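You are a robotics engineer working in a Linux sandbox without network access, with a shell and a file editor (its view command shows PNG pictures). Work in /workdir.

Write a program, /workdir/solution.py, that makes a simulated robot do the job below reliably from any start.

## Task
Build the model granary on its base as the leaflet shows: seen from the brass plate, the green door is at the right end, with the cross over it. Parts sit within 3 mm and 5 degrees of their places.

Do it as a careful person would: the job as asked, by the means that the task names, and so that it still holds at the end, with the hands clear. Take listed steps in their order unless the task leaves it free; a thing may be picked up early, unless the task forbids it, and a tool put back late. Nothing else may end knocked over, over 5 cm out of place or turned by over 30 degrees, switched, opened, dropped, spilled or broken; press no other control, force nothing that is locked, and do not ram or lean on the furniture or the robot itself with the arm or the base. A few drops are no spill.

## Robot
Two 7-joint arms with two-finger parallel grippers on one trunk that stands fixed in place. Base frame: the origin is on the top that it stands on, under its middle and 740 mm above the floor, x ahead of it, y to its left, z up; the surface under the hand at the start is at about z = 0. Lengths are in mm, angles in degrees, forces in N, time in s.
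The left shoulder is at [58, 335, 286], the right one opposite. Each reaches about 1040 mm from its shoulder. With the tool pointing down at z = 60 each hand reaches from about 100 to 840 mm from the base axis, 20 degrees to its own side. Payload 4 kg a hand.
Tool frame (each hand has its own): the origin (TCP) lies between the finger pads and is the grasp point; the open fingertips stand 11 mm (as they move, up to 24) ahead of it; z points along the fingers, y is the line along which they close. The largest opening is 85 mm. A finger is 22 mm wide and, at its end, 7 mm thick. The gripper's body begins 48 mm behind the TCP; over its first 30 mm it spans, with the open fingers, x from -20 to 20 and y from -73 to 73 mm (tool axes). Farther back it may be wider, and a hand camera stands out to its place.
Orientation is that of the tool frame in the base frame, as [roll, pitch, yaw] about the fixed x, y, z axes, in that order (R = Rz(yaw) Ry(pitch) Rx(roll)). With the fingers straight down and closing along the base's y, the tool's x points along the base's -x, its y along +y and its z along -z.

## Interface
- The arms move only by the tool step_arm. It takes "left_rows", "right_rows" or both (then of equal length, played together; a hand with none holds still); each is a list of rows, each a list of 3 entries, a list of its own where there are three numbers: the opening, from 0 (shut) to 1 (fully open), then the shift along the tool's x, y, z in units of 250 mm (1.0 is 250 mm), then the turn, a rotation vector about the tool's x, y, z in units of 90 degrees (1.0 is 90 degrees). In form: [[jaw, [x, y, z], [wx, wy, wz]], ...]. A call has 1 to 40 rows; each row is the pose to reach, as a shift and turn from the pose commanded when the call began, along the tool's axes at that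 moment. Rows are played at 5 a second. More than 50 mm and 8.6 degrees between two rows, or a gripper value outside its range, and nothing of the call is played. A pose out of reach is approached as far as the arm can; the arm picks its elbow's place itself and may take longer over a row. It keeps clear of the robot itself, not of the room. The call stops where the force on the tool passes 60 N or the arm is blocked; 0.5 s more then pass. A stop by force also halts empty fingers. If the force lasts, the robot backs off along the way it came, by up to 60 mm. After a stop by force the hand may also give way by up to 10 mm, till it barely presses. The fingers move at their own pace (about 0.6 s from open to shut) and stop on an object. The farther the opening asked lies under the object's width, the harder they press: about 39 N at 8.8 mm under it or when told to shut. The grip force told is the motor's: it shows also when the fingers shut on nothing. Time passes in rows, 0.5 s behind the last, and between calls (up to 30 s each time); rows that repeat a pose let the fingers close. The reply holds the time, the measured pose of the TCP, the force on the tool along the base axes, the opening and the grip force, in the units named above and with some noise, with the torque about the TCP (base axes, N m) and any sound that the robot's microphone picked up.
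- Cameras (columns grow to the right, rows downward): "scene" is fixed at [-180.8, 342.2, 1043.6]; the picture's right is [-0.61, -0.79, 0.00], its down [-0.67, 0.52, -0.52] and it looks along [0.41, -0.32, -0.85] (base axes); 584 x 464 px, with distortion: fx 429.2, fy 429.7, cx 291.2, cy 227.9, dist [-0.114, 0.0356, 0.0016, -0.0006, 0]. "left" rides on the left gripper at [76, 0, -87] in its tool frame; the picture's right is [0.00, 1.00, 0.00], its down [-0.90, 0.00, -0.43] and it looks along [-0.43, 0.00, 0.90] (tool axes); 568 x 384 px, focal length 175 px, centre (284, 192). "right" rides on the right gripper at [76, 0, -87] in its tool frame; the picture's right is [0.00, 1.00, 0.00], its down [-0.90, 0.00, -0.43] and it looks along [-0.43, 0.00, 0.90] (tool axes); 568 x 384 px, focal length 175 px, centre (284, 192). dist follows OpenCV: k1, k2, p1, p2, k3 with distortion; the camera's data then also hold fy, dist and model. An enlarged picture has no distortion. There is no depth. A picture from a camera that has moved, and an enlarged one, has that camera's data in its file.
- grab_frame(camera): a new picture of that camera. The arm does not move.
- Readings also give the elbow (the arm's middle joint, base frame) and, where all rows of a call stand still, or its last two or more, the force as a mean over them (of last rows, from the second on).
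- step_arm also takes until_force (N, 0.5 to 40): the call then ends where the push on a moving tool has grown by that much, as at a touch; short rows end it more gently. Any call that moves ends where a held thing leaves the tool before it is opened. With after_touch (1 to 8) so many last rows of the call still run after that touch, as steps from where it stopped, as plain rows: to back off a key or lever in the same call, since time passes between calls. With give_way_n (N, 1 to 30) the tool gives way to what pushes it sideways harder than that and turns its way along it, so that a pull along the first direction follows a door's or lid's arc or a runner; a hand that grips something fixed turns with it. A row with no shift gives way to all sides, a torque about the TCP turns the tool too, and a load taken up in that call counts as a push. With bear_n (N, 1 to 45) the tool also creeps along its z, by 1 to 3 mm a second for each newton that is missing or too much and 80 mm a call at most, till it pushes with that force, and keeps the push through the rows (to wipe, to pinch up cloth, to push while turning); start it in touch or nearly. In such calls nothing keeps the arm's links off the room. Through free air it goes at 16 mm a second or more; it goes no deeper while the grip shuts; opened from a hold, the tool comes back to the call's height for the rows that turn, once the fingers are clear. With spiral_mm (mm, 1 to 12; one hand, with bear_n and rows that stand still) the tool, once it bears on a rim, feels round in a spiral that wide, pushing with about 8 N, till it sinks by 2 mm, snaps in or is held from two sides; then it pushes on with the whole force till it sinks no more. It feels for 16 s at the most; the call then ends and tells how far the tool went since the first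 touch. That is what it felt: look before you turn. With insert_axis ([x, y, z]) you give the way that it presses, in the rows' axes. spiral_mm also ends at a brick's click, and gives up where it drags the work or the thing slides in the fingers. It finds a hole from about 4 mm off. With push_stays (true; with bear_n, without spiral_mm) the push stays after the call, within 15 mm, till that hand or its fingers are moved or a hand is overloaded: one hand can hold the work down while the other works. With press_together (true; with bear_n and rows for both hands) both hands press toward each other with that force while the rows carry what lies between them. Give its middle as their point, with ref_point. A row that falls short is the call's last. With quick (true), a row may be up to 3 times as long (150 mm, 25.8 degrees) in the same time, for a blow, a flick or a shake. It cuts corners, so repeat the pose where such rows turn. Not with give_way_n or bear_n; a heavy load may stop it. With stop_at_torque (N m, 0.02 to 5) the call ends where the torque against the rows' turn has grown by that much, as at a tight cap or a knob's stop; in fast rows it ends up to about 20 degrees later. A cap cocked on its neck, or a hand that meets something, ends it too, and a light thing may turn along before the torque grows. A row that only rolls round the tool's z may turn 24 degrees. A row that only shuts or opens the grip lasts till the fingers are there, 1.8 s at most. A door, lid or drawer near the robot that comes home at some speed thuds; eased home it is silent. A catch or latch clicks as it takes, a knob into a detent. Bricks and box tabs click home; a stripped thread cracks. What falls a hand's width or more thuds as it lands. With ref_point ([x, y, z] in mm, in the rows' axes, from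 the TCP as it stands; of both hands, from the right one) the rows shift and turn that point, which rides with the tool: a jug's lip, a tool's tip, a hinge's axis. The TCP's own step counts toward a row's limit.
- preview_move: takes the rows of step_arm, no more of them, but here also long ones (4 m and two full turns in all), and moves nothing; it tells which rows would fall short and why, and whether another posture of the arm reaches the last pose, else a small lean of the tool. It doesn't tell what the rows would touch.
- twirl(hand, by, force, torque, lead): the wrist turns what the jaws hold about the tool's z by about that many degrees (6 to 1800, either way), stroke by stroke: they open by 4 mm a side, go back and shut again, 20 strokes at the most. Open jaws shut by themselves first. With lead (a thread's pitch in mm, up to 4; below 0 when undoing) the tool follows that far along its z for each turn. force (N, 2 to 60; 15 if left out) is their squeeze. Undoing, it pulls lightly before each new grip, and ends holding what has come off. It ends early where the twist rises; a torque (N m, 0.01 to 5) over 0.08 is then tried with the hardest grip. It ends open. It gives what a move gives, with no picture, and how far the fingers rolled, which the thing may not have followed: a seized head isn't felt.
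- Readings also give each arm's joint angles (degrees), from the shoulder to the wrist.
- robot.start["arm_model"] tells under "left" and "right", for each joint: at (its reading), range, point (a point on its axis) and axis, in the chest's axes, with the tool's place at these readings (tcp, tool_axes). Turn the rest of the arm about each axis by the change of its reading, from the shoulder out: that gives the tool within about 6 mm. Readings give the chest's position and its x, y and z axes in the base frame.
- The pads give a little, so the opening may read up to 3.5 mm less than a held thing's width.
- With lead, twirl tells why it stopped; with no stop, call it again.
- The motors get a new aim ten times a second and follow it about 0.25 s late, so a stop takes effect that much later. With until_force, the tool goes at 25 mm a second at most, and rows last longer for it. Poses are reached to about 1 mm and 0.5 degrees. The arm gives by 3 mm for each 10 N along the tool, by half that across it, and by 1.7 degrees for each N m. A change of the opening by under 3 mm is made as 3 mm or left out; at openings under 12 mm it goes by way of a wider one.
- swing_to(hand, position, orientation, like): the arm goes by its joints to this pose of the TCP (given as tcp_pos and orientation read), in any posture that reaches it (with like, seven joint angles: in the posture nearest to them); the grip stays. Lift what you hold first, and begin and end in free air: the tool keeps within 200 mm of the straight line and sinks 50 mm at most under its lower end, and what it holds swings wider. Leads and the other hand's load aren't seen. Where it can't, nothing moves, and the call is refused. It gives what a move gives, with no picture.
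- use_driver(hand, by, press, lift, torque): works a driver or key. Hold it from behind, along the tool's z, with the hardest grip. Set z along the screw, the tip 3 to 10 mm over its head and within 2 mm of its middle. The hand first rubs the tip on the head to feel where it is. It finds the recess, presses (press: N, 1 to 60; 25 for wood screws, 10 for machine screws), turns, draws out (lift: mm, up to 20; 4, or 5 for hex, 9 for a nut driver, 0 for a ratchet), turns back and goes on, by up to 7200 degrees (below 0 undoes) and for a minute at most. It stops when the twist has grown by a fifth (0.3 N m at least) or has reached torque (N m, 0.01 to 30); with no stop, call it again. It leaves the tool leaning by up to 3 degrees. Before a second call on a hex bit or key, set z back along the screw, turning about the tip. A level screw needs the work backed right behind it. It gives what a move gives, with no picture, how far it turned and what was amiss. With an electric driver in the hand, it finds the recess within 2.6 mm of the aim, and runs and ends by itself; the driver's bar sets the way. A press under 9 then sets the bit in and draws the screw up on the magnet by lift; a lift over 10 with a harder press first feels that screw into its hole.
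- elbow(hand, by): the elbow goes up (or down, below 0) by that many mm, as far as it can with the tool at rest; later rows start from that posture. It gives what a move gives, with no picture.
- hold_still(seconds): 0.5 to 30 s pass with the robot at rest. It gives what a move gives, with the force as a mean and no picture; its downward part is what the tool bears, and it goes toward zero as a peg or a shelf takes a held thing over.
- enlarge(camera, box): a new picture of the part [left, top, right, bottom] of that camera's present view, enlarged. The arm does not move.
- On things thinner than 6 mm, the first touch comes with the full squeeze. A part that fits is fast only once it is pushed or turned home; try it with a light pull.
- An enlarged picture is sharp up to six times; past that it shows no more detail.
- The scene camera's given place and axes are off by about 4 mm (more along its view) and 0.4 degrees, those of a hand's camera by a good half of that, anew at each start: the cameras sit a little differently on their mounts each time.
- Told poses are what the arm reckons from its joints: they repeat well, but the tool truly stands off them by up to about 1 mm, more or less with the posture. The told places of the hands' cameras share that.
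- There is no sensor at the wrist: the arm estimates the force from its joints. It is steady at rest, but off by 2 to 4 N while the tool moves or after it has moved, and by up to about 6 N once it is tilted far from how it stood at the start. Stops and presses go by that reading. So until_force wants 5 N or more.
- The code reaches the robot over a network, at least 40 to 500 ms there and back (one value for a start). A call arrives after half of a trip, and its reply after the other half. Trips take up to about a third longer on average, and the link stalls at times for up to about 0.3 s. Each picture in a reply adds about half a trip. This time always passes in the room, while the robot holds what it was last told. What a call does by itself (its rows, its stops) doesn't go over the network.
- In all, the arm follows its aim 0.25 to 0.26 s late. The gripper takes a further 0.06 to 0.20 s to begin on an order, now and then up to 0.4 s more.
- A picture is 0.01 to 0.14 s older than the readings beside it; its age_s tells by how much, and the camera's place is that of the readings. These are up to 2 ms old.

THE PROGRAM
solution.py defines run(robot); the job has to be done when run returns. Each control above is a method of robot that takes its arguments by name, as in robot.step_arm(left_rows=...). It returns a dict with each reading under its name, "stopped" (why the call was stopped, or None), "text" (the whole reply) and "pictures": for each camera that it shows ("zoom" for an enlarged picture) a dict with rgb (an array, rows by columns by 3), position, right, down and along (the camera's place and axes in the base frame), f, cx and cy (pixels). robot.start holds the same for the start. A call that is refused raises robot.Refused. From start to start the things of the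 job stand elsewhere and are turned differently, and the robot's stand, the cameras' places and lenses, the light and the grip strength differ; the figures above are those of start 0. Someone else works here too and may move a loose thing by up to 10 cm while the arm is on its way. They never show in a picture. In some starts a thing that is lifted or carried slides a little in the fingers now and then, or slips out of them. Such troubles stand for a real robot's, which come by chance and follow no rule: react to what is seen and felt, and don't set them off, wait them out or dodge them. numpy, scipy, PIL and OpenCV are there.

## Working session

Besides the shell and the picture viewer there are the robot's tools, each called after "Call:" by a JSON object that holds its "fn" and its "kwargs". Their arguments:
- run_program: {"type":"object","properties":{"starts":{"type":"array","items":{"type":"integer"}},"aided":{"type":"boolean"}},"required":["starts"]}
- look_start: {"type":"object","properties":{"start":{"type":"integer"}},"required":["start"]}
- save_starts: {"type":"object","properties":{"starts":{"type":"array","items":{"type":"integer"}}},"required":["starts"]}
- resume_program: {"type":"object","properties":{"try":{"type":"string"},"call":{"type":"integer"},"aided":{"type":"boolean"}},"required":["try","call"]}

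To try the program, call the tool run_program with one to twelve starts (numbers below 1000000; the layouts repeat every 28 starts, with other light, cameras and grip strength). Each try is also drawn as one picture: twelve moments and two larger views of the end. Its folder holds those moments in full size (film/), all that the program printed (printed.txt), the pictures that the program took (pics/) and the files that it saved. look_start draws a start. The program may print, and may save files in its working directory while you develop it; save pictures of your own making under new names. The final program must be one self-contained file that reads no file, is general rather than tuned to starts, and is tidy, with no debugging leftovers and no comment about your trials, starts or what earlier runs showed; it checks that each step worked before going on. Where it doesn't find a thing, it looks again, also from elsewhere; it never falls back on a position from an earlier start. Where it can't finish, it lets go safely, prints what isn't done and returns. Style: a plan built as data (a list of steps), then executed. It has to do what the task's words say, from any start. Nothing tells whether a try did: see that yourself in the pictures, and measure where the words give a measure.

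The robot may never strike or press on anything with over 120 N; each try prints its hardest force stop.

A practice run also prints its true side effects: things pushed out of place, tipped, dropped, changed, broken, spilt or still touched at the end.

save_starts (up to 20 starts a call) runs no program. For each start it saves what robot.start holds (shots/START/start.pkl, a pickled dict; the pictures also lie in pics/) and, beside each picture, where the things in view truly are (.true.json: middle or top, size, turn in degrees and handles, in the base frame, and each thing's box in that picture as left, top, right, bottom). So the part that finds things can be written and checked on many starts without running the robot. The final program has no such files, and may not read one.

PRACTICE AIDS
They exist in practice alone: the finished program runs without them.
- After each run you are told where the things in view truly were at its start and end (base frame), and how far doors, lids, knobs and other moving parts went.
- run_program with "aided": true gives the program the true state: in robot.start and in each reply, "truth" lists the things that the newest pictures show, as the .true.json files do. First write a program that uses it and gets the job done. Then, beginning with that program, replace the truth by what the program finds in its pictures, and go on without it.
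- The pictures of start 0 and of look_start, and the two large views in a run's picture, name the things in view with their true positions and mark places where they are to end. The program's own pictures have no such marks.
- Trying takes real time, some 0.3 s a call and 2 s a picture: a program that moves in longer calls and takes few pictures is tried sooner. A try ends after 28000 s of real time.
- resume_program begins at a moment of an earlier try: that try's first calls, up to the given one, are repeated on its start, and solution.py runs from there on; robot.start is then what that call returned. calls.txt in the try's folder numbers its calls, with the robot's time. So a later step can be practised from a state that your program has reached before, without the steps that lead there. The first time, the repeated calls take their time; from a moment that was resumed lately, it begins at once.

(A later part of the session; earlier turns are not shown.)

Call:
{"fn": "run_program", "kwargs": {"starts": [75,78,80,81,82,56,57,58,59,60,61,62], "aided": true}}

```text
start 75: the program ran to its end; ended at 1181 s after 898 calls; force stops 0; side effects: none; picture: runs/036_start75/film.png
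truly, at the start (base frame, mm): granary base middle [350.0, -137.0, 11.0], turned -176.0 degrees; granary pillar middle [243.0, 285.0, 39.0], turned 179.0 degrees; pillar capstone middle [384.0, 252.0, 6.0], turned -101.0 degrees; granary pillar middle [354.0, 57.0, 39.0], turned 66.0 degrees; pillar capstone middle [329.0, 400.0, 6.0], turned -118.0 degrees; granary pillar middle [115.0, 171.0, 39.0], turned -90.0 degrees; pillar capstone middle [390.0, 172.0, 6.0], turned -19.0 degrees; granary pillar middle [443.0, 313.0, 39.0], turned -11.0 degrees; granary pillar middle [392.0, 0.0, 39.0], turned -89.0 degrees; pillar capstone middle [472.0, 383.0, 6.0], turned -147.0 degrees; granary pillar middle [141.0, 217.0, 39.0], turned -26.0 degrees; pillar capstone middle [560.0, 344.0, 6.0], turned -83.0 degrees; granary floor middle [135.0, -522.0, 19.0], turned -93.0 degrees; door gable middle [413.0, -416.0, 59.0], turned 86.0 degrees; plain gable middle [409.0, -472.0, 59.0], turned -94.0 degrees; roof cross middle [538.0, -134.0, 30.0], turned 164.0 degrees
truly, at the end (base frame, mm): granary base middle [350.0, -137.0, 11.0], turned -176.0 degrees; granary pillar middle [269.0, -114.0, 50.0], turned -175.0 degrees; pillar capstone middle [429.0, -159.0, 73.0], turned -169.0 degrees; granary pillar middle [429.0, -160.0, 50.0], turned 94.0 degrees; pillar capstone middle [269.0, -114.0, 73.0], turned 99.0 degrees; pillar capstone middle [425.0, -102.0, 73.0], turned -74.0 degrees; granary pillar middle [274.0, -171.0, 50.0], turned 4.0 degrees; granary pillar middle [425.0, -102.0, 50.0], turned -86.0 degrees; pillar capstone middle [275.0, -172.0, 73.0], turned -9.0 degrees; granary pillar middle [352.0, -166.0, 50.0], turned 5.0 degrees; pillar capstone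 middle [352.0, -166.0, 73.0], turned -153.0 degrees; granary floor middle [349.0, -137.0, 97.0], turned 4.0 degrees; door gable middle [246.0, -144.0, 133.0], turned -176.0 degrees; plain gable middle [453.0, -129.0, 133.0], turned 4.0 degrees; roof cross middle [246.0, -144.0, 227.0], turned -176.0 degrees; roof pinnacle middle [453.0, -129.0, 224.0], turned -176.0 degrees
built 20 t 1180 707:roof: roof is not where it was | 894:The granary is built.

start 78: the program ran to its end; ended at 1529 s after 1075 calls; force stops 0; side effects: none; picture: runs/036_start78/film.png
truly, at the start (base frame, mm): granary base middle [469.0, -212.0, 11.0], turned -24.0 degrees; granary pillar middle [317.0, -54.0, 39.0], turned -75.0 degrees; pillar capstone middle [76.0, -218.0, 6.0], turned 158.0 degrees; granary pillar middle [130.0, 175.0, 39.0], turned -156.0 degrees; pillar capstone middle [182.0, -293.0, 6.0], turned -82.0 degrees; granary pillar middle [158.0, 114.0, 39.0], turned 136.0 degrees; granary pillar middle [115.0, 47.0, 39.0], turned 71.0 degrees; pillar capstone middle [137.0, -155.0, 6.0], turned -98.0 degrees; granary pillar middle [521.0, -91.0, 39.0], turned 126.0 degrees; pillar capstone middle [251.0, 10.0, 6.0], turned 40.0 degrees; granary pillar middle [312.0, -313.0, 39.0], turned -24.0 degrees; pillar capstone middle [100.0, -21.0, 6.0], turned -168.0 degrees; granary floor middle [642.0, -449.0, 19.0], turned 23.0 degrees; door gable middle [737.0, -246.0, 59.0], turned 149.0 degrees; plain gable middle [785.0, -275.0, 59.0], turned -31.0 degrees; roof cross middle [516.0, -32.0, 30.0], turned -159.0 degrees
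truly, at the end (base frame, mm): granary base middle [469.0, -212.0, 11.0], turned -24.0 degrees; granary pillar middle [457.0, -237.0, 50.0], turned -114.0 degrees; pillar capstone middle [385.0, -206.0, 73.0], turned -77.0 degrees; granary pillar middle [528.0, -270.0, 50.0], turned -114.0 degrees; pillar capstone middle [457.0, -237.0, 73.0], turned -151.0 degrees; granary pillar middle [410.0, -153.0, 50.0], turned 66.0 degrees; pillar capstone middle [410.0, -153.0, 73.0], turned 166.0 degrees; granary pillar middle [385.0, -206.0, 50.0], turned -24.0 degrees; pillar capstone middle [527.0, -270.0, 73.0], turned -161.0 degrees; granary floor middle [469.0, -211.0, 97.0], turned -24.0 degrees; door gable middle [564.0, -253.0, 133.0], turned -24.0 degrees; plain gable middle [375.0, -168.0, 133.0], turned 156.0 degrees; roof cross middle [516.0, -32.0, 30.0], turned -159.0 degrees; roof pinnacle middle [893.0, -324.0, 27.0], turned 56.0 degrees; slatted wall middle [400.0, -410.0, 33.0], turned 180.0 degrees; slatted wall middle [898.0, -172.0, 38.0], turned -45.0 degrees
built 15 t 1529 ont wall: door gable is not where it was | 748:front wall: door gable is not where it was | 781:front wall: door gable is not where it was | 814:front wall: door gable is not where it was | 847:front wall: door gable is not where it was | 880:front wall: door gable is not where it was | 913:front wall: door gable is not where it was | 946:front wall: door gable is not where it was | 979:front wall: door gable is not where it was | 1012:front wall: door gable is not where it was | 1044:front wall: door gable is not where it was | 1044:Stopped: no way is left for front wall.  Not done: front wal

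start 80: the program ran to its end; ended at 1408 s after 1059 calls; force stops 0; side effects: hg disc4 on the floor; picture: runs/036_start80/film.png
truly, at the start (base frame, mm): granary base middle [579.0, 47.0, 11.0], turned -4.0 degrees; granary pillar middle [216.0, -56.0, 39.0], turned 104.0 degrees; pillar capstone middle [237.0, -221.0, 6.0], turned 138.0 degrees; granary pillar middle [89.0, -4.0, 39.0], turned -124.0 degrees; pillar capstone middle [243.0, 314.0, 6.0], turned -23.0 degrees; granary pillar middle [492.0, -127.0, 39.0], turned 28.0 degrees; pillar capstone middle [103.0, -165.0, 6.0], turned -155.0 degrees; granary pillar middle [549.0, -75.0, 39.0], turned -163.0 degrees; pillar capstone middle [388.0, -145.0, 6.0], turned 69.0 degrees; granary pillar middle [370.0, -208.0, 39.0], turned 45.0 degrees; pillar capstone middle [197.0, 11.0, 6.0], turned -131.0 degrees; granary pillar middle [510.0, 166.0, 39.0], turned -113.0 degrees; pillar capstone middle [355.0, 94.0, 6.0], turned -179.0 degrees; granary floor middle [775.0, -201.0, 19.0], turned 78.0 degrees; door gable middle [836.0, 84.0, 59.0], turned 177.0 degrees; plain gable middle [892.0, 80.0, 59.0], turned -3.0 degrees
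truly, at the end (base frame, mm): granary base middle [579.0, 47.0, 11.0], turned -4.0 degrees; granary pillar middle [655.0, 12.0, 51.0], turned -94.0 degrees; pillar capstone middle [237.0, -221.0, 6.0], turned 138.0 degrees; granary pillar middle [660.0, 70.0, 51.0], turned -4.0 degrees; pillar capstone middle [243.0, 314.0, 6.0], turned -23.0 degrees; granary pillar middle [578.0, 18.0, 51.0], turned 176.0 degrees; pillar capstone middle [103.0, -165.0, 6.0], turned -155.0 degrees; granary pillar middle [500.0, 24.0, 51.0], turned 176.0 degrees; pillar capstone middle [386.0, -864.0, -734.0], turned 109.0 degrees; granary pillar middle [582.0, 76.0, 51.0], turned 176.0 degrees; pillar capstone middle [197.0, 11.0, 6.0], turned -131.0 degrees; granary pillar middle [504.0, 82.0, 51.0], turned 86.0 degrees; pillar capstone middle [259.0, 96.0, 6.0], turned -177.0 degrees; granary floor middle [775.0, -201.0, 19.0], turned 78.0 degrees; door gable middle [818.0, 62.0, 59.0], turned 153.0 degrees; plain gable middle [868.0, 37.0, 59.0], turned -27.0 degrees
built 6 t 1398 es not sit in fingers as it should | 618:capstone 1: capstone slip | 890:capstone 1: capstone is nowhere to be seen | 907:capstone 1: right arm finds no way back | 924:capstone 1: right arm finds no way back | 941:capstone 1: right arm finds no way back | 958:capstone 1: right arm finds no way back | 975:capstone 1: right arm finds no way back | 992:capstone 1: right arm finds no way back | 1009:capstone 1: right arm finds no way back | 1026:capstone 1: right arm finds no way back | 1043:capstone 1: right arm finds no way back | 1043:Stopped: no way is left for capstone 1.  Not done: capstone

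start 81: the program ran to its end; ended at 1330 s after 829 calls; force stops 0; side effects: none; picture: runs/036_start81/film.png
truly, at the start (base frame, mm): granary base middle [362.0, 219.0, 11.0], turned 165.0 degrees; granary pillar middle [396.0, 601.0, 39.0], turned 3.0 degrees; pillar capstone middle [277.0, 572.0, 6.0], turned 86.0 degrees; granary pillar middle [200.0, 397.0, 39.0], turned 68.0 degrees; pillar capstone middle [511.0, 750.0, 6.0], turned 86.0 degrees; granary pillar middle [508.0, 597.0, 39.0], turned -164.0 degrees; pillar capstone middle [249.0, 742.0, 6.0], turned 147.0 degrees; granary pillar middle [410.0, 317.0, 39.0], turned 158.0 degrees; pillar capstone middle [486.0, 493.0, 6.0], turned 18.0 degrees; granary pillar middle [322.0, 352.0, 39.0], turned 79.0 degrees; pillar capstone middle [599.0, 601.0, 6.0], turned 58.0 degrees; granary pillar middle [343.0, 587.0, 39.0], turned -129.0 degrees; pillar capstone middle [745.0, 531.0, 6.0], turned 80.0 degrees; granary floor middle [173.0, -110.0, 19.0], turned -128.0 degrees; door gable middle [370.0, -62.0, 59.0], turned 71.0 degrees; plain gable middle [352.0, -115.0, 59.0], turned -109.0 degrees
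truly, at the end (base frame, mm): granary base middle [362.0, 219.0, 11.0], turned 165.0 degrees; granary pillar middle [294.0, 267.0, 50.0], turned -15.0 degrees; pillar capstone middle [430.0, 171.0, 73.0], turned 53.0 degrees; granary pillar middle [370.0, 246.0, 50.0], turned -16.0 degrees; pillar capstone middle [279.0, 211.0, 73.0], turned 105.0 degrees; granary pillar middle [279.0, 211.0, 50.0], turned 165.0 degrees; pillar capstone middle [295.0, 267.0, 73.0], turned -63.0 degrees; granary pillar middle [445.0, 225.0, 50.0], turned -15.0 degrees; pillar capstone middle [445.0, 225.0, 73.0], turned -12.0 degrees; granary pillar middle [430.0, 170.0, 50.0], turned -105.0 degrees; pillar capstone middle [370.0, 246.0, 73.0], turned 6.0 degrees; granary pillar middle [355.0, 191.0, 50.0], turned 165.0 degrees; pillar capstone middle [355.0, 190.0, 73.0], turned -129.0 degrees; granary floor middle [363.0, 218.0, 97.0], turned 165.0 degrees; door gable middle [263.0, 246.0, 133.0], turned 164.0 degrees; plain gable middle [463.0, 190.0, 133.0], turned -15.0 degrees
built 20 t 1329 504:floor: floor is not where it was | 825:The granary is built.

start 82: the program ran to its end; ended at 1183 s after 959 calls; force stops 0; side effects: none; picture: runs/036_start82/film.png
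truly, at the start (base frame, mm): granary base middle [331.0, -215.0, 11.0], turned -81.0 degrees; granary pillar middle [171.0, -169.0, 39.0], turned -3.0 degrees; pillar capstone middle [144.0, 31.0, 6.0], turned 4.0 degrees; granary pillar middle [369.0, 89.0, 39.0], turned -159.0 degrees; pillar capstone middle [350.0, 148.0, 6.0], turned 109.0 degrees; granary pillar middle [497.0, -190.0, 39.0], turned -169.0 degrees; pillar capstone middle [516.0, 260.0, 6.0], turned -39.0 degrees; granary pillar middle [569.0, -247.0, 39.0], turned -77.0 degrees; pillar capstone middle [423.0, 355.0, 6.0], turned -81.0 degrees; granary pillar middle [194.0, 328.0, 39.0], turned 86.0 degrees; pillar capstone middle [152.0, 141.0, 6.0], turned 28.0 degrees; granary pillar middle [93.0, 66.0, 39.0], turned -77.0 degrees; pillar capstone middle [297.0, 228.0, 6.0], turned -71.0 degrees; granary floor middle [133.0, -527.0, 19.0], turned 129.0 degrees; door gable middle [436.0, -448.0, 59.0], turned 92.0 degrees; plain gable middle [438.0, -504.0, 59.0], turned -88.0 degrees
truly, at the end (base frame, mm): granary base middle [331.0, -215.0, 11.0], turned -81.0 degrees; granary pillar middle [291.0, -143.0, 50.0], turned -81.0 degrees; granary pillar middle [360.0, -211.0, 50.0], turned -171.0 degrees; pillar capstone middle [348.0, -133.0, 73.0], turned -108.0 degrees; granary pillar middle [348.0, -134.0, 50.0], turned 99.0 degrees; pillar capstone middle [315.0, -298.0, 73.0], turned 45.0 degrees; granary pillar middle [303.0, -220.0, 50.0], turned -81.0 degrees; pillar capstone middle [373.0, -289.0, 73.0], turned 62.0 degrees; granary pillar middle [372.0, -288.0, 50.0], turned -171.0 degrees; granary pillar middle [315.0, -297.0, 50.0], turned -171.0 degrees; pillar capstone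 middle [359.0, -211.0, 73.0], turned -18.0 degrees; granary floor middle [331.0, -216.0, 97.0], turned -81.0 degrees; door gable middle [348.0, -319.0, 133.0], turned -81.0 degrees; plain gable middle [316.0, -114.0, 133.0], turned 99.0 degrees; roof cross middle [348.0, -319.0, 227.0], turned 99.0 degrees; roof pinnacle middle [316.0, -113.0, 224.0], turned -81.0 degrees
built 20 t 1183 954:The granary is built.

start 56: the program ran to its end; ended at 1070 s after 850 calls; force stops 0; side effects: none; picture: runs/036_start56/film.png
truly, at the start (base frame, mm): granary base middle [363.0, -229.0, 11.0], turned -79.0 degrees; granary pillar middle [488.0, 283.0, 39.0], turned 127.0 degrees; pillar capstone middle [379.0, -24.0, 6.0], turned -75.0 degrees; granary pillar middle [445.0, 216.0, 39.0], turned 11.0 degrees; granary pillar middle [159.0, -127.0, 39.0], turned 101.0 degrees; pillar capstone middle [261.0, 164.0, 6.0], turned -109.0 degrees; granary pillar middle [209.0, -108.0, 39.0], turned 5.0 degrees; pillar capstone middle [381.0, 266.0, 6.0], turned 114.0 degrees; granary pillar middle [370.0, 34.0, 39.0], turned 52.0 degrees; pillar capstone middle [346.0, 172.0, 6.0], turned 77.0 degrees; granary pillar middle [215.0, -262.0, 39.0], turned 179.0 degrees; pillar capstone middle [193.0, 309.0, 6.0], turned 24.0 degrees; granary floor middle [243.0, -530.0, 19.0], turned 25.0 degrees; door gable middle [478.0, -477.0, 59.0], turned 86.0 degrees; plain gable middle [474.0, -533.0, 59.0], turned -94.0 degrees; roof cross middle [557.0, -268.0, 30.0], turned 12.0 degrees
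truly, at the end (base frame, mm): granary base middle [363.0, -229.0, 11.0], turned -79.0 degrees; granary pillar middle [407.0, -300.0, 50.0], turned -79.0 degrees; pillar capstone middle [321.0, -156.0, 73.0], turned 41.0 degrees; granary pillar middle [350.0, -311.0, 50.0], turned -170.0 degrees; pillar capstone middle [392.0, -223.0, 73.0], turned 7.0 degrees; granary pillar middle [321.0, -157.0, 50.0], turned -79.0 degrees; pillar capstone middle [350.0, -311.0, 73.0], turned 152.0 degrees; granary pillar middle [378.0, -147.0, 50.0], turned -79.0 degrees; pillar capstone middle [378.0, -147.0, 73.0], turned 71.0 degrees; granary pillar middle [335.0, -234.0, 50.0], turned -170.0 degrees; pillar capstone middle [407.0, -300.0, 73.0], turned -71.0 degrees; granary floor middle [363.0, -229.0, 97.0], turned -79.0 degrees; door gable middle [383.0, -331.0, 133.0], turned -79.0 degrees; roof cross middle [384.0, -330.0, 227.0], turned -80.0 degrees; roof pinnacle middle [345.0, -125.0, 224.0], turned 100.0 degrees; slatted wall middle [327.0, -236.0, 124.0], turned -79.0 degrees
built 20 t 1070 845:The granary is built.

start 57: the program ran to its end; ended at 1211 s after 869 calls; force stops 0; side effects: none; picture: runs/036_start57/film.png
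truly, at the start (base frame, mm): granary base middle [215.0, -184.0, 11.0], turned -90.0 degrees; granary pillar middle [246.0, 438.0, 39.0], turned -46.0 degrees; pillar capstone middle [363.0, -87.0, 6.0], turned -143.0 degrees; granary pillar middle [341.0, -164.0, 39.0], turned 14.0 degrees; pillar capstone middle [343.0, 68.0, 6.0], turned -17.0 degrees; granary pillar middle [450.0, 35.0, 39.0], turned 97.0 degrees; pillar capstone middle [83.0, 229.0, 6.0], turned -89.0 degrees; granary pillar middle [7.0, 182.0, 39.0], turned -142.0 degrees; pillar capstone middle [300.0, 199.0, 6.0], turned 113.0 degrees; granary pillar middle [433.0, -64.0, 39.0], turned -142.0 degrees; pillar capstone middle [357.0, 396.0, 6.0], turned 156.0 degrees; granary pillar middle [141.0, 411.0, 39.0], turned 80.0 degrees; pillar capstone middle [258.0, 266.0, 6.0], turned 22.0 degrees; granary floor middle [252.0, -508.0, 19.0], turned -75.0 degrees; door gable middle [467.0, -346.0, 59.0], turned 101.0 degrees; plain gable middle [478.0, -401.0, 59.0], turned -79.0 degrees
truly, at the end (base frame, mm): granary base middle [215.0, -184.0, 11.0], turned -90.0 degrees; granary pillar middle [245.0, -262.0, 50.0], turned 91.0 degrees; pillar capstone middle [186.0, -106.0, 73.0], turned -7.0 degrees; granary pillar middle [186.0, -106.0, 50.0], turned 0.0 degrees; pillar capstone middle [244.0, -106.0, 73.0], turned 89.0 degrees; granary pillar middle [187.0, -184.0, 50.0], turned 91.0 degrees; pillar capstone middle [187.0, -184.0, 73.0], turned 10.0 degrees; granary pillar middle [245.0, -106.0, 50.0], turned -180.0 degrees; pillar capstone middle [245.0, -262.0, 73.0], turned -67.0 degrees; granary pillar middle [186.0, -262.0, 50.0], turned 90.0 degrees; pillar capstone middle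 [186.0, -263.0, 73.0], turned 96.0 degrees; granary floor middle [215.0, -184.0, 97.0], turned 90.0 degrees; door gable middle [216.0, -288.0, 133.0], turned -90.0 degrees; plain gable middle [214.0, -81.0, 133.0], turned 90.0 degrees; roof cross middle [216.0, -288.0, 227.0], turned -90.0 degrees; roof pinnacle middle [215.0, -80.0, 224.0], turned 90.0 degrees
built 20 t 1211 864:The granary is built.

start 58: the program ran to its end; ended at 1141 s after 971 calls; force stops 0; side effects: none; picture: runs/036_start58/film.png
truly, at the start (base frame, mm): granary base middle [334.0, 200.0, 11.0], turned -102.0 degrees; granary pillar middle [211.0, 158.0, 39.0], turned -51.0 degrees; pillar capstone middle [360.0, 637.0, 6.0], turned 67.0 degrees; granary pillar middle [216.0, 759.0, 39.0], turned 72.0 degrees; pillar capstone middle [385.0, 741.0, 6.0], turned -137.0 degrees; granary pillar middle [241.0, 282.0, 39.0], turned -55.0 degrees; pillar capstone middle [512.0, 630.0, 6.0], turned -16.0 degrees; granary pillar middle [473.0, 236.0, 39.0], turned -69.0 degrees; pillar capstone middle [430.0, 577.0, 6.0], turned -103.0 degrees; granary pillar middle [542.0, 269.0, 39.0], turned -166.0 degrees; pillar capstone middle [496.0, 766.0, 6.0], turned 91.0 degrees; granary pillar middle [528.0, 192.0, 39.0], turned -140.0 degrees; pillar capstone middle [215.0, 515.0, 6.0], turned 14.0 degrees; granary floor middle [153.0, -139.0, 19.0], turned -127.0 degrees; door gable middle [377.0, -87.0, 59.0], turned 71.0 degrees; plain gable middle [359.0, -140.0, 59.0], turned -109.0 degrees
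truly, at the end (base frame, mm): granary base middle [334.0, 200.0, 11.0], turned -102.0 degrees; granary pillar middle [307.0, 207.0, 50.0], turned -12.0 degrees; pillar capstone middle [306.0, 207.0, 73.0], turned 113.0 degrees; granary pillar middle [347.0, 118.0, 50.0], turned -102.0 degrees; pillar capstone middle [291.0, 130.0, 73.0], turned -25.0 degrees; granary pillar middle [323.0, 283.0, 50.0], turned -12.0 degrees; pillar capstone middle [364.0, 195.0, 73.0], turned -16.0 degrees; granary pillar middle [380.0, 270.0, 50.0], turned 168.0 degrees; pillar capstone middle [381.0, 270.0, 73.0], turned -1.0 degrees; granary pillar middle [291.0, 130.0, 50.0], turned -12.0 degrees; pillar capstone middle [347.0, 118.0, 73.0], turned 94.0 degrees; granary pillar middle [364.0, 194.0, 50.0], turned -12.0 degrees; pillar capstone middle [323.0, 283.0, 73.0], turned -48.0 degrees; granary floor middle [336.0, 200.0, 97.0], turned -102.0 degrees; door gable middle [315.0, 98.0, 133.0], turned -102.0 degrees; plain gable middle [358.0, 302.0, 133.0], turned 78.0 degrees
built 20 t 1141 293:capstone 1: capstone is not where it was | 361:capstone 2: capstone slip | 778:roof: roof slip | 889:pinnacle: pinnacle is not where it was | 967:The granary is built.

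start 59: the program ran to its end; ended at 1092 s after 827 calls; force stops 0; side effects: none; picture: runs/036_start59/film.png
truly, at the start (base frame, mm): granary base middle [335.0, 65.0, 11.0], turned -17.0 degrees; granary pillar middle [239.0, 644.0, 39.0], turned -105.0 degrees; pillar capstone middle [212.0, 312.0, 6.0], turned 84.0 degrees; granary pillar middle [210.0, 241.0, 39.0], turned -150.0 degrees; pillar capstone middle [420.0, 696.0, 6.0], turned 161.0 degrees; granary pillar middle [386.0, 288.0, 39.0], turned 166.0 degrees; pillar capstone middle [292.0, 641.0, 6.0], turned -91.0 degrees; granary pillar middle [164.0, 167.0, 39.0], turned 91.0 degrees; pillar capstone middle [421.0, 382.0, 6.0], turned 162.0 degrees; granary pillar middle [332.0, 226.0, 39.0], turned 65.0 degrees; pillar capstone middle [452.0, 499.0, 6.0], turned 134.0 degrees; granary pillar middle [200.0, 573.0, 39.0], turned 119.0 degrees; pillar capstone middle [448.0, 585.0, 6.0], turned -158.0 degrees; granary floor middle [110.0, -136.0, 19.0], turned -111.0 degrees; door gable middle [352.0, -143.0, 59.0], turned 80.0 degrees; plain gable middle [342.0, -198.0, 59.0], turned -100.0 degrees
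truly, at the end (base frame, mm): granary base middle [335.0, 65.0, 11.0], turned -17.0 degrees; granary pillar middle [419.0, 70.0, 50.0], turned -107.0 degrees; pillar capstone middle [252.0, 60.0, 73.0], turned 37.0 degrees; granary pillar middle [270.0, 116.0, 50.0], turned 163.0 degrees; pillar capstone middle [420.0, 70.0, 73.0], turned 68.0 degrees; granary pillar middle [344.0, 93.0, 50.0], turned -17.0 degrees; pillar capstone middle [402.0, 15.0, 73.0], turned -95.0 degrees; granary pillar middle [253.0, 61.0, 50.0], turned 163.0 degrees; pillar capstone middle [270.0, 116.0, 73.0], turned -56.0 degrees; granary pillar middle [327.0, 37.0, 50.0], turned 73.0 degrees; pillar capstone middle [326.0, 38.0, 73.0], turned 160.0 degrees; granary pillar middle [402.0, 15.0, 50.0], turned 73.0 degrees; pillar capstone middle [345.0, 93.0, 73.0], turned 3.0 degrees; granary floor middle [335.0, 65.0, 97.0], turned -17.0 degrees; door gable middle [435.0, 34.0, 133.0], turned -17.0 degrees; plain gable middle [237.0, 96.0, 133.0], turned 163.0 degrees
built 15 t 1092 130:pillar 2: pillar slip | 331:pillar 6: pillar slip | 524:capstone 4: capstone slip | 804:front wall: wall does not go in | 820:front wall: wall does not go in | 820:front wall: wall cannot be moved | 820:Stopped: no way is left for front wall.  Not done: front wal

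start 60: the program ran to its end; ended at 1066 s after 844 calls; force stops 0; side effects: none; picture: runs/036_start60/film.png
truly, at the start (base frame, mm): granary base middle [354.0, -98.0, 11.0], turned -79.0 degrees; granary pillar middle [278.0, 55.0, 39.0], turned -77.0 degrees; pillar capstone middle [274.0, 484.0, 6.0], turned -136.0 degrees; granary pillar middle [121.0, 112.0, 39.0], turned 163.0 degrees; pillar capstone middle [198.0, -63.0, 6.0], turned -131.0 degrees; granary pillar middle [377.0, 154.0, 39.0], turned -105.0 degrees; granary pillar middle [507.0, 12.0, 39.0], turned -94.0 degrees; pillar capstone middle [516.0, 449.0, 6.0], turned 138.0 degrees; granary pillar middle [204.0, -175.0, 39.0], turned -110.0 degrees; pillar capstone middle [359.0, 392.0, 6.0], turned 31.0 degrees; granary pillar middle [494.0, -93.0, 39.0], turned -32.0 degrees; pillar capstone middle [269.0, 337.0, 6.0], turned -95.0 degrees; granary floor middle [268.0, -342.0, 19.0], turned 7.0 degrees; door gable middle [499.0, -312.0, 59.0], turned 108.0 degrees; plain gable middle [517.0, -365.0, 59.0], turned -72.0 degrees; roof cross middle [478.0, -50.0, 30.0], turned 108.0 degrees
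truly, at the end (base frame, mm): granary base middle [354.0, -98.0, 11.0], turned -79.0 degrees; granary pillar middle [311.0, -28.0, 50.0], turned -79.0 degrees; pillar capstone middle [399.0, -169.0, 73.0], turned 131.0 degrees; granary pillar middle [398.0, -169.0, 50.0], turned 11.0 degrees; pillar capstone middle [310.0, -28.0, 73.0], turned -74.0 degrees; granary pillar middle [341.0, -180.0, 50.0], turned -169.0 degrees; granary pillar middle [368.0, -16.0, 50.0], turned -169.0 degrees; pillar capstone middle [342.0, -181.0, 73.0], turned 121.0 degrees; granary pillar middle [326.0, -103.0, 50.0], turned -168.0 degrees; pillar capstone middle [383.0, -92.0, 73.0], turned -63.0 degrees; granary pillar middle [383.0, -92.0, 50.0], turned -79.0 degrees; pillar capstone middle [368.0, -17.0, 73.0], turned -114.0 degrees; granary floor middle [355.0, -98.0, 97.0], turned 101.0 degrees; door gable middle [375.0, -199.0, 133.0], turned -79.0 degrees; plain gable middle [336.0, 4.0, 133.0], turned 101.0 degrees; roof cross middle [375.0, -200.0, 227.0], turned 101.0 degrees
built 20 t 1066 840:The granary is built.

start 61: the program ran to its end; ended at 1139 s after 890 calls; force stops 0; side effects: none; picture: runs/036_start61/film.png
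truly, at the start (base frame, mm): granary base middle [338.0, -263.0, 11.0], turned -162.0 degrees; granary pillar middle [357.0, 9.0, 39.0], turned 42.0 degrees; pillar capstone middle [113.0, -200.0, 6.0], turned -66.0 degrees; granary pillar middle [209.0, -172.0, 39.0], turned -177.0 degrees; pillar capstone middle [90.0, 226.0, 6.0], turned -33.0 degrees; granary pillar middle [310.0, -150.0, 39.0], turned -53.0 degrees; pillar capstone middle [329.0, 174.0, 6.0], turned 31.0 degrees; granary pillar middle [68.0, 57.0, 39.0], turned 46.0 degrees; pillar capstone middle [330.0, 305.0, 6.0], turned -125.0 degrees; granary pillar middle [261.0, 279.0, 39.0], turned -25.0 degrees; pillar capstone middle [135.0, 158.0, 6.0], turned -142.0 degrees; granary pillar middle [378.0, -118.0, 39.0], turned 8.0 degrees; pillar capstone middle [204.0, 192.0, 6.0], turned -97.0 degrees; granary floor middle [211.0, -589.0, 19.0], turned -122.0 degrees; door gable middle [476.0, -455.0, 59.0], turned 103.0 degrees; plain gable middle [489.0, -510.0, 59.0], turned -77.0 degrees
truly, at the end (base frame, mm): granary base middle [338.0, -263.0, 11.0], turned -162.0 degrees; granary pillar middle [348.0, -292.0, 50.0], turned 18.0 degrees; granary pillar middle [329.0, -236.0, 50.0], turned 108.0 degrees; granary pillar middle [422.0, -268.0, 50.0], turned -72.0 degrees; pillar capstone middle [422.0, -268.0, 73.0], turned 79.0 degrees; granary pillar middle [255.0, -260.0, 50.0], turned 18.0 degrees; pillar capstone middle [272.0, -315.0, 73.0], turned 175.0 degrees; granary pillar middle [272.0, -315.0, 50.0], turned 18.0 degrees; granary pillar middle [404.0, -213.0, 50.0], turned 18.0 degrees; pillar capstone middle [348.0, -292.0, 73.0], turned 25.0 degrees; granary floor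 middle [338.0, -264.0, 97.0], turned 17.0 degrees; door gable middle [239.0, -295.0, 133.0], turned -163.0 degrees; plain gable middle [438.0, -233.0, 133.0], turned 17.0 degrees; roof cross middle [238.0, -296.0, 227.0], turned -163.0 degrees; roof pinnacle middle [437.0, -233.0, 224.0], turned -163.0 degrees; slatted wall middle [327.0, -228.0, 124.0], turned -163.0 degrees
built 20 t 1139 461:capstone 6: capstone slip | 500:capstone 6: capstone slip | 601:door gable: door gable slip | 886:The granary is built.

start 62: the program ran to its end; ended at 1407 s after 913 calls; force stops 0; side effects: none; picture: runs/036_start62/film.png
truly, at the start (base frame, mm): granary base middle [283.0, 110.0, 11.0], turned 111.0 degrees; granary pillar middle [478.0, 170.0, 39.0], turned -163.0 degrees; pillar capstone middle [203.0, 371.0, 6.0], turned 61.0 degrees; granary pillar middle [266.0, 402.0, 39.0], turned 86.0 degrees; pillar capstone middle [384.0, 692.0, 6.0], turned 139.0 degrees; granary pillar middle [526.0, 541.0, 39.0], turned 145.0 degrees; pillar capstone middle [446.0, 341.0, 6.0], turned 117.0 degrees; granary pillar middle [392.0, 502.0, 39.0], turned -155.0 degrees; pillar capstone middle [255.0, 474.0, 6.0], turned 61.0 degrees; granary pillar middle [243.0, 603.0, 39.0], turned 141.0 degrees; pillar capstone middle [473.0, 471.0, 6.0], turned -169.0 degrees; granary pillar middle [439.0, 42.0, 39.0], turned -5.0 degrees; pillar capstone middle [641.0, 542.0, 6.0], turned -144.0 degrees; granary floor middle [195.0, -193.0, 19.0], turned -108.0 degrees; door gable middle [368.0, -179.0, 59.0], turned 76.0 degrees; plain gable middle [354.0, -233.0, 59.0], turned -104.0 degrees
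truly, at the end (base frame, mm): granary base middle [283.0, 110.0, 11.0], turned 111.0 degrees; granary pillar middle [283.0, 26.0, 50.0], turned -69.0 degrees; pillar capstone middle [283.0, 26.0, 73.0], turned 21.0 degrees; granary pillar middle [310.0, 120.0, 50.0], turned 20.0 degrees; pillar capstone middle [227.0, 172.0, 73.0], turned 23.0 degrees; granary pillar middle [227.0, 172.0, 50.0], turned 110.0 degrees; pillar capstone middle [337.0, 46.0, 73.0], turned 168.0 degrees; granary pillar middle [256.0, 99.0, 50.0], turned -69.0 degrees; pillar capstone middle [309.0, 120.0, 73.0], turned -5.0 degrees; granary pillar middle [282.0, 193.0, 50.0], turned 21.0 degrees; pillar capstone middle [257.0, 99.0, 73.0], turned -117.0 degrees; granary pillar middle [337.0, 47.0, 50.0], turned 111.0 degrees; pillar capstone middle [283.0, 193.0, 73.0], turned 132.0 degrees; granary floor middle [283.0, 110.0, 97.0], turned 111.0 degrees; plain gable middle [320.0, 12.0, 133.0], turned -69.0 degrees; roof cross middle [245.0, 207.0, 227.0], turned 112.0 degrees
built 20 t 1407 908:The granary is built.
```

```bash
cd /workdir; cat lg.sh; grep -n "PRINT\|SLIP" runs/036_start78/log.txt | head -12; grep -n "PRINT\|SLIP" runs/036_start80/log.txt | head -12;  grep -n "PRINT\|SLIP" runs/036_start59/log.txt | head -12
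```

```text
#!/bin/sh
# lg.sh RUN from to
awk -v a=$2 -v b=$3 '{n=substr($1,2)+0} n>=a&&n<=b' runs/$1/log.txt | grep -v untwist | grep -v -- '-> \[' | grep -v STEP | python3 -c "
import sys,re
L=[re.sub(r'\s+',' ',l).strip() for l in sys.stdin]; out=[]
for l in L:
    l=re.sub(r'the force on the tool changed by.*','touch',l); l=re.sub(r'^\[(\d+) \d+s\]',r'\1',l); l=re.sub(r'(?<!su )(-?\d+\.\d*)',lambda m:'%g'%(round(float(m.group(1)),1)+0),l).replace('[ ','[').replace(' ]',']').replace('sight_whole','load').replace('fitted','load').replace('slid_down','load').replace('swung','load').replace(' moved','')
    if ' load ' in l and out and ' load ' in out[-1] and l.split()[0]==out[-1].split()[0]: out[-1]+=' '+re.search(r'su 0(\S+)',l).group(1)
    else: out.append(l[:140])
print('\n'.join(out))"
512:[617 852s] PRINT front wall: the door gable is not where it was
519:[650 902s] PRINT front wall: the door gable is not where it was
524:[682 947s] PRINT front wall: the door gable is not where it was
531:[715 995s] PRINT front wall: the door gable is not where it was
538:[748 1045s] PRINT front wall: the door gable is not where it was
545:[781 1095s] PRINT front wall: the door gable is not where it was
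552:[814 1144s] PRINT front wall: the door gable is not where it was
559:[847 1193s] PRINT front wall: the door gable is not where it was
566:[880 1242s] PRINT front wall: the door gable is not where it was
573:[913 1290s] PRINT front wall: the door gable is not where it was
580:[946 1337s] PRINT front wall: the door gable is not where it was
587:[979 1386s] PRINT front wall: the door gable is not where it was
23:[118 205s] PRINT pillar 1: the pillar is not where it was
212:[409 622s] PRINT capstone 1: the capstone is not where it was
221:[443 673s]    SLIP capstone at [ 387.95 -145.73   31.72] width 32.8
222:[443 673s] PRINT capstone 1: the capstone slipped out of the fingers
274:[514 836s] PRINT capstone 1: the capstone does not sit in the fingers as it should
350:[618 968s]    SLIP capstone at [ 478.07 -392.4   328.06] width 29.9
351:[618 968s] PRINT capstone 1: the capstone slipped out of the fingers
490:[890 1338s] PRINT capstone 1: the capstone is nowhere to be seen
509:[907 1344s] PRINT capstone 1: the right arm finds no way back
528:[924 1350s] PRINT capstone 1: the right arm finds no way back
547:[941 1357s] PRINT capstone 1: the right arm finds no way back
566:[958 1364s] PRINT capstone 1: the right arm finds no way back
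49:[130 199s]    SLIP pillar at [331.7  225.53  30.42] width 10.8
50:[130 199s] PRINT pillar 2: the pillar slipped out of the fingers
213:[331 461s]    SLIP pillar at [383.71 104.51  93.39] width 10.4
214:[331 461s] PRINT pillar 6: the pillar slipped out of the fingers
376:[524 700s]    SLIP capstone at [448.54 585.04 127.45] width 32.0
377:[524 700s] PRINT capstone 4: the capstone slipped out of the fingers
597:[804 1046s] PRINT front wall: the wall does not go in
611:[820 1068s] PRINT front wall: the wall does not go in
613:[820 1068s] PRINT front wall: the wall cannot be moved
615:[820 1068s] PRINT front wall: the wall cannot be moved
617:[820 1068s] PRINT front wall: the wall cannot be moved
619:[820 1068s] PRINT front wall: the wall cannot be moved
```

```bash
cd /workdir && cat src/c_parts.py; cat rs.py sf.py
```

```text
# ---------------------------------------------------------------- the kit

# Fingers that close along one of a thing's axes, their tips so deep past a point of it and so far to the side.
Grip = namedtuple("Grip", "point axis width depths cost asides", defaults=[0.0, (0, -4, 4, -7.5, 7.5)])
Grasp = namedtuple("Grasp", "tool width cost")
CLOSING = {"x": turn(z=-90) @ DOWN, "y": DOWN, "z": turn(x=90) @ DOWN, "x+y": turn(z=-45) @ DOWN, "x-y": turn(z=45) @ DOWN}
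GAP = 13.0


class Kind:
    """A sort of thing: its shape and paint, how many turns about z look alike, where fingers can take it,
    how else it may rest, at what angles it may lean, what it carries at the start, and any flips that leave it as it was."""

    def __init__(self, name, shape, paint, turns, grips=(), rests=(), leans=(), cargo=(), flips=()):
        self.name, self.shape, self.paint, self.turns, self.grips, self.cargo = name, shape, paint, turns, grips, cargo
        self.small = shape.radius < 50.0
        self.regrasp = 8.0 if turns > 2 else 20.0 if self.small else 1000.0
        self.symmetries = np.array([turn(z=360.0 * k / turns) @ flip for flip in (np.eye(4), *flips) for k in range(turns)])
        attitudes = (np.eye(4), *rests, *(turn(y=angle) for angle in leans))
        self.attitudes = [shift(z=-carry(attitude, shape.corners)[:, 2].min()) @ attitude for attitude in attitudes]
        self.rests = self.attitudes[:1 + len(rests)]

    def settled(self, pose):
        """The pose at rest on the table, or else on some level top, if a pose is very nearly that."""
        middle = carry(pose, self.shape.centre)
        for rest, symmetry in itertools.product(self.rests, self.symmetries):
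            up = pose[:3, :3] @ (rest @ symmetry)[2, :3]
            level = shift(*middle) @ turn(*np.degrees(np.cross(up, UP))) @ shift(*-middle) @ pose
            for choice, slack in ((shift(z=-lowest(Body(self.shape, level))) @ level, 4.0), (level, 1.5)):
                if up[2] > 0.98 and np.abs(carry(choice - pose, self.shape.corners)).max() < slack:
                    return choice
        return pose

    def loaded_skin(self, spacing):
        return np.vstack([self.shape.skin(spacing)] + [carry(place, part.shape.skin(spacing)) for part, place in self.cargo])

    def grasps(self):
        """Tool poses in the thing's frame: each grip, from either side, tilted about the line of closing."""
        skin, found = self.loaded_skin(1.5 if self.small else 3.0), []
        for grip in self.grips:
            sides = (0, 180) if self.turns == 1 or grip.axis == "z" else (0,)
            for side, tilt, depth, aside in itertools.product(sides, range(-170, 181, 10), grip.depths, grip.asides):
                tips = shift(*grip.point) @ CLOSING[grip.axis] @ turn(z=side) @ turn(y=tilt) @ shift(aside, 0.0, depth)
                x, y, z = carry(inverse(tips), skin).T
                width = 2 * np.abs(y[(np.abs(x) < 12.5) & (z < 1.5) & (z > -39.0) & (np.abs(y) < grip.width / 2 + GAP)]).max()
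                if width < grip.width + 2.0:
                    tool = tips @ shift(z=-fingertip(width))
                    hand = [Body(gripper(width)[1], tool)] + [Body(shape, tool) for shape in (*gripper(width + GAP), CAMERA_CASE)]
                    if clearance(skin, hand, 1.5) >= 1.5:
                        found.append(Grasp(tool, width, grip.cost + (aside / 6) ** 2 + 0.7 * grip.depths.index(depth)))
        return found


def gable_shape(panels):
    slope = 28.0 / 47.0
    inner = [(-34.5, 0), (34.5, 0), (34.5, 94 - 34.5 * slope), (0, 94), (-34.5, 94 - 34.5 * slope)]
    rib = box((-8, -2.7), (41.75, 47), (0, 66.5))
    pieces = [slab((-2.7, 8), [(-47, 0), (47, 0), (47, 66), (0, 94), (-47, 66)]), slab((-8, -2.7), inner),
              rib, mirrored(rib, 1), box(9.4, 40, (-10, 0))]
    marks = [(np.array([[8.3, y, z] for y, z in ((left, low), (right, low), (right, high), (left, high))]), np.eye(3)[0])
             for left, right, low, high in panels]
    return Shape(pieces, marks)


def finial_shape(*top):
    return Shape([loft(oblong(5, 9, 0), box(8, 12, (1.5, 10.1))), box(16.1, 16.1, (10.1, 18.2)), *top])


SOCKETS = [(x, y) for x in (-78.0, 0.0, 78.0) for y in (-29.1, 29.1)]
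ENDS = (103.8, -103.8)
ROOF_SLOPE = slab((-121.4, 121.4), [(0, 40.25), (60.2, 4.65), (58.1, 0), (0, 34.6)])
BALL = loft(*(circle(8.2 * np.cos(a), 50.2 + 4.1 * np.sin(a), sides=12) for a in np.radians(range(-75, 76, 30))))

BASE = Kind("base", Shape([box(270, 140, (0, 22)), box(70, (-70.5, -70), (4, 19))],
                          [(oblong(15, 15, 22, x, y), UP) for x, y in SOCKETS]), "grey", 1)
PILLAR = Kind("pillar", Shape([box(13.5, 13.5, (0, 10.6)), loft(oblong(23.1, 23.1, 10.6), oblong(17.3, 17.3, 56)),
                               loft(circle(5.9, 56, sides=12), circle(5.9, 74, sides=12), circle(2.9, 77, sides=12))]),
              "grey", 4, [Grip((0, 0, 44), "x", 20.0, (14, 7)), Grip((0, 0, 24), "x", 22.0, (7,), 4.0, (0,))],
              [turn(y=93.65)], (72, 50, 115))
CAPSTONE = Kind("capstone", Shape([loft(circle(41.5, 0), circle(41.9, 7.55), circle(7.3, 10.5))], [(circle(7.3, 10.55, sides=12), UP)]),
                "grey", 24, [Grip((0, 0, 4.4), "x", 41.5, (3.2, 2.2, 1.2), 0.0, (0, -4, 4, -7, 7, -9, 9))], [turn(y=180)])
FLOOR = Kind("floor", Shape([box(232, 100, (0, 12)), box(47, 25, (12, 36.5))],
                            [(circle(8.2, 12, x, y, 12), UP) for x, y in SOCKETS] + [(oblong(10.4, 41, 12, x), UP) for x in ENDS]),
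             "grey", 2, [Grip((0, 0, 24), "y", 25.0, (9, 5)), Grip((0, 0, 24), "x", 47.0, (9, 5), 0.4), Grip((0, 40, 6), "z", 12.0, (8,), 9.0, (0,))])
GABLE_GRIPS = [Grip((0, 0, 72), "x", 16.0, (14,)), Grip((0, 0, -6), "y", 40.0, (4, 2), 2.0, (0, -4, 4, -7, 7, -9, 9)),
               *(Grip((0, y, z), "x", 16.0, (12,), cost, (0,)) for y in (-22, 22) for z, cost in ((62, 0.6), (30, 2.0)))]
DOOR_GABLE = Kind("door gable", gable_shape([(-18, 18, 3.5, 59)]), "grey", 1, GABLE_GRIPS, [turn(y=90), turn(y=-90)])
PLAIN_GABLE = Kind("plain gable", gable_shape([]), "grey", 1, GABLE_GRIPS, [turn(y=90), turn(y=-90)])
# The short edges at a wall's ends, repeated to count as much as the long ones.
WALL_ENDS = [(np.array([[x, -2.5, z], [x, 2.5, z]]), UP if z else -UP) for x in (-99.8, 99.8) for z in (0, 66)] * 7
WALL = Kind("wall", Shape([box(199.6, 5.92, (0, 66))], WALL_ENDS), "red", 2,
            [*(Grip((x, 0, 55.5), "y", 6.1, (14, 6), abs(x) / 7, (0,)) for x in (0, 15, -15, 35, -35, 70, -70, 88, -88)),
             *(Grip((x, 0, 33), "z", 66.0, (2, 1), 1.0, (0, -4, 4)) for x in (0, 45, 85))], [turn(x=90)], flips=[shift(z=66) @ turn(x=180)])
ROOF = Kind("roof", Shape([ROOF_SLOPE, mirrored(ROOF_SLOPE, 1), box(186.5, 13.8, (35, 51.2))]
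                          + [box((x - 10.4, x + 10.4), 20.85, (35, 57.25)) for x in ENDS],
                          [(oblong(8.95, 12.9, 57.25, x), UP) for x in ENDS]), "red", 2, [Grip((0, 0, 45), "y", 13.8, (5, 3))])
CROSS = Kind("cross", finial_shape(box(7.9, 7.9, (18.2, 60)), box(7.9, 34, (40.1, 47))), "grey", 2,
             [Grip((0, 0, 44), "x", 7.9, (14, 4)), Grip((0, 0, 43.5), "y", 34.0, (9, 3), 0.4), Grip((0, 0, 14), "y", 16.1, (5, 2), 2.0)],
             [turn(y=95)], (72, 50))
PINNACLE = Kind("pinnacle", finial_shape(loft(box(14.1, 14.1, (18.2, 27.2)), oblong(4.8, 4.8, 47)), BALL), "grey", 2,
                [*(Grip((0, 0, 18), axis, 16.1, (5, 2)) for axis in "xy"), *(Grip((0, 0, 15), axis, 22.8, (5,), 4.0, (0, -4, 4)) for axis in ("x+y", "x-y"))],
                [turn(y=97), turn(y=97) @ turn(z=90)], (72, 50))
GABLE_RACK = Kind("gable rack", Shape([box(210, 70, (0, 16.6))], [(oblong(9, 13, 16.6, x), UP) for x in (-82, 82)]), "wood", 2,
                  [Grip((x, 0, 10), "y", 70.0, (6, 2)) for x in (92, 75)], cargo=[(PLAIN_GABLE, turn(z=yaw) @ shift(28, 0, 16.6)) for yaw in (0, 180)])
WALL_RACK = Kind("wall rack", Shape([box(221.3, 70.6, (0, 16.4))]), "wood", 2,
                 [Grip((x, 20, 60.7), "y", 6.1, (14, 6), (x / 30) ** 2, (0,)) for x in (-70, -35, 0, 35, 70)], cargo=[(WALL, shift(0, y, 5.1)) for y in (-20, 20)])
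TRAY = Kind("tray", Shape([box(149.5, 93, (0, 16.4))]), "wood", 2)
LEAFLET = Kind("leaflet", Shape([slab((-211, 211), [(-96, 0), (95, 0), (95, 4), (60, 262), (55, 264.5), (-96, 3)])]), "grey", 2, rests=[turn(z=180)])
MAST = Shape([loft(circle(96, 0, sides=12), circle(96, 100, sides=12)), box((-110, 84), 70, (98, 125)),
              loft(circle(46, 125, sides=8), circle(46, 700, -60, sides=8))])


Panel = namedtuple("Panel", "name inner outer normal area hue")


def lattice(xs, ys, zs):
    return np.array(list(itertools.product(xs, ys, zs)), float)


BRASS_PLATE = Panel("brass plate", lattice(range(-28, 29, 8), [-70.6], (9, 11.5, 14)), lattice((-70, -60, -50, 50, 60, 70), [-70.6], (9, 11.5, 14)),
                    np.array([0.0, -1.0, 0.0]), 1050.0, np.array([1.0, 0.0, -1.0]))
GREEN_DOOR = Panel("green door", lattice([8.4], (-10, -4, 4, 10), range(12, 53, 8)), lattice([8.4], (-38, -30, 30, 38), range(12, 53, 8)),
                   np.array([1.0, 0.0, 0.0]), 2000.0, np.array([-1.0, 1.0, 0.0]))


class Thing:
    """One thing, where it was last seen.  A built part has a place on the base; an unwanted one is to be set aside."""

    def __init__(self, kind, pose):
        self.kind, self.shape, self.pose = kind, kind.shape, pose
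        self.place = self.carrier = None
        self.lost = self.unwanted = self.shifted = False
        self.refusals = 0

    @property
    def body(self):
        return Body(self.shape, self.pose)


"offline: restore a saved state with the fake robot"
import sys,glob,pickle
src=open('/workdir/core.py').read()+open('/workdir/devlog.py').read()
exec(compile(src,'core+devlog','exec'))
log=lambda *a: None
import fake
SAVE[0]=False
def state(run,which=-1):
    run=sorted(glob.glob('/workdir/runs/'+run))[-1]
    f=sorted(glob.glob(run+'/states/*.pkl'))[which] if isinstance(which,int) else sorted(glob.glob(run+'/states/*%s*.pkl'%which))[0]
    r=fake.Fake(0); st=pickle.load(open(run+'/start.pkl','rb')); r.state=dict(st)
    b=restore(r,st,pickle.load(open(f,'rb'))); r.cell=b.cell
    for a in b.cell.arms:
        r.state[a.name+'_tcp_pos']=a.pose[:3,3]; r.state[a.name+'_orientation']=Rotation.from_matrix(a.pose[:3,:3]).as_euler('xyz',degrees=True)
    return b
def views_of(run,b,lo,hi):
    run=sorted(glob.glob('/workdir/runs/'+run))[-1]; c=b.cell; W={a:[] for a in c.arms}
    old=[(a.pose,a.elbow,a.width) for a in c.arms]
    for f in sorted(glob.glob(run+'/views/*.pkl')):
        if lo<=int(f[-8:-4])<=hi:
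            d=pickle.load(open(f,'rb')); P=d['pose']; arm=[a for a in c.arms if a.name==d['hand']][0]
            v=View(dict(rgb=cv2.imdecode(d['jpg'],-1),right=P[:3,0],down=P[:3,1],along=P[:3,2],position=P[:3,3],f=d['focus'],cx=d['centre'][0]+.5,cy=d['centre'][1]+.5),arm.mount,[Body(s,d['tool']) for s in gripper(d['width'])])
            v.tint=arm.tint; v.extra=d; v.name='%d %s'%(d['n'],d['hand'])
            for a,(p,e,w) in zip(c.arms,d['arms']): a.pose,a.elbow,a.width=p,e,w
            W[arm].append(c.screened(arm,v))
    for a,(p,e,w) in zip(c.arms,old): a.pose,a.elbow,a.width=p,e,w
    return W
def crops(V,p,bodies,half=45,sc=3,n=4,images=None):
    import dev; ims=[]
    for k,v in enumerate(V):
        u=v.project(np.array(p,float))
        if v.shows(u,5):
            if images is not None: keep=v.rgb; v.rgb=(np.clip(images[k]@np.array([[0,1,0],[1,0,0],[1,1,0],[1,1,1.]]),0,1)*255).astype(np.uint8)
            im=cv2.copyMakeBorder(dev.draw(v,bodies,sc=sc),half*sc,half*sc,half*sc,half*sc,cv2.BORDER_CONSTANT); x,y=(u*sc).astype(int)
            if images is not None: v.rgb=keep
            im=im[y:y+2*half*sc,x:x+2*half*sc].copy(); cv2.putText(im,v.name,(3,14),0,.5,(255,0,255),1); ims.append(im)
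    return ims
print=__import__('builtins').print
from dev import *
import sys
a=[x for x in sys.argv[2:] if not x.startswith('-')]
run=sorted(glob.glob('runs/'+sys.argv[1]))[-1]
if '-v' in sys.argv: sheet([draw(runview(run,int(n)),[],gain=1.3) for n in a],min(len(a),2 if len(a)<5 else 3),sc=1 if len(a)<5 else .75)
else: showfits(run,list(map(int,a)),2 if '-2' in sys.argv else 3,prior='-p' in sys.argv,sc=1 if '-2' in sys.argv else .75)
```

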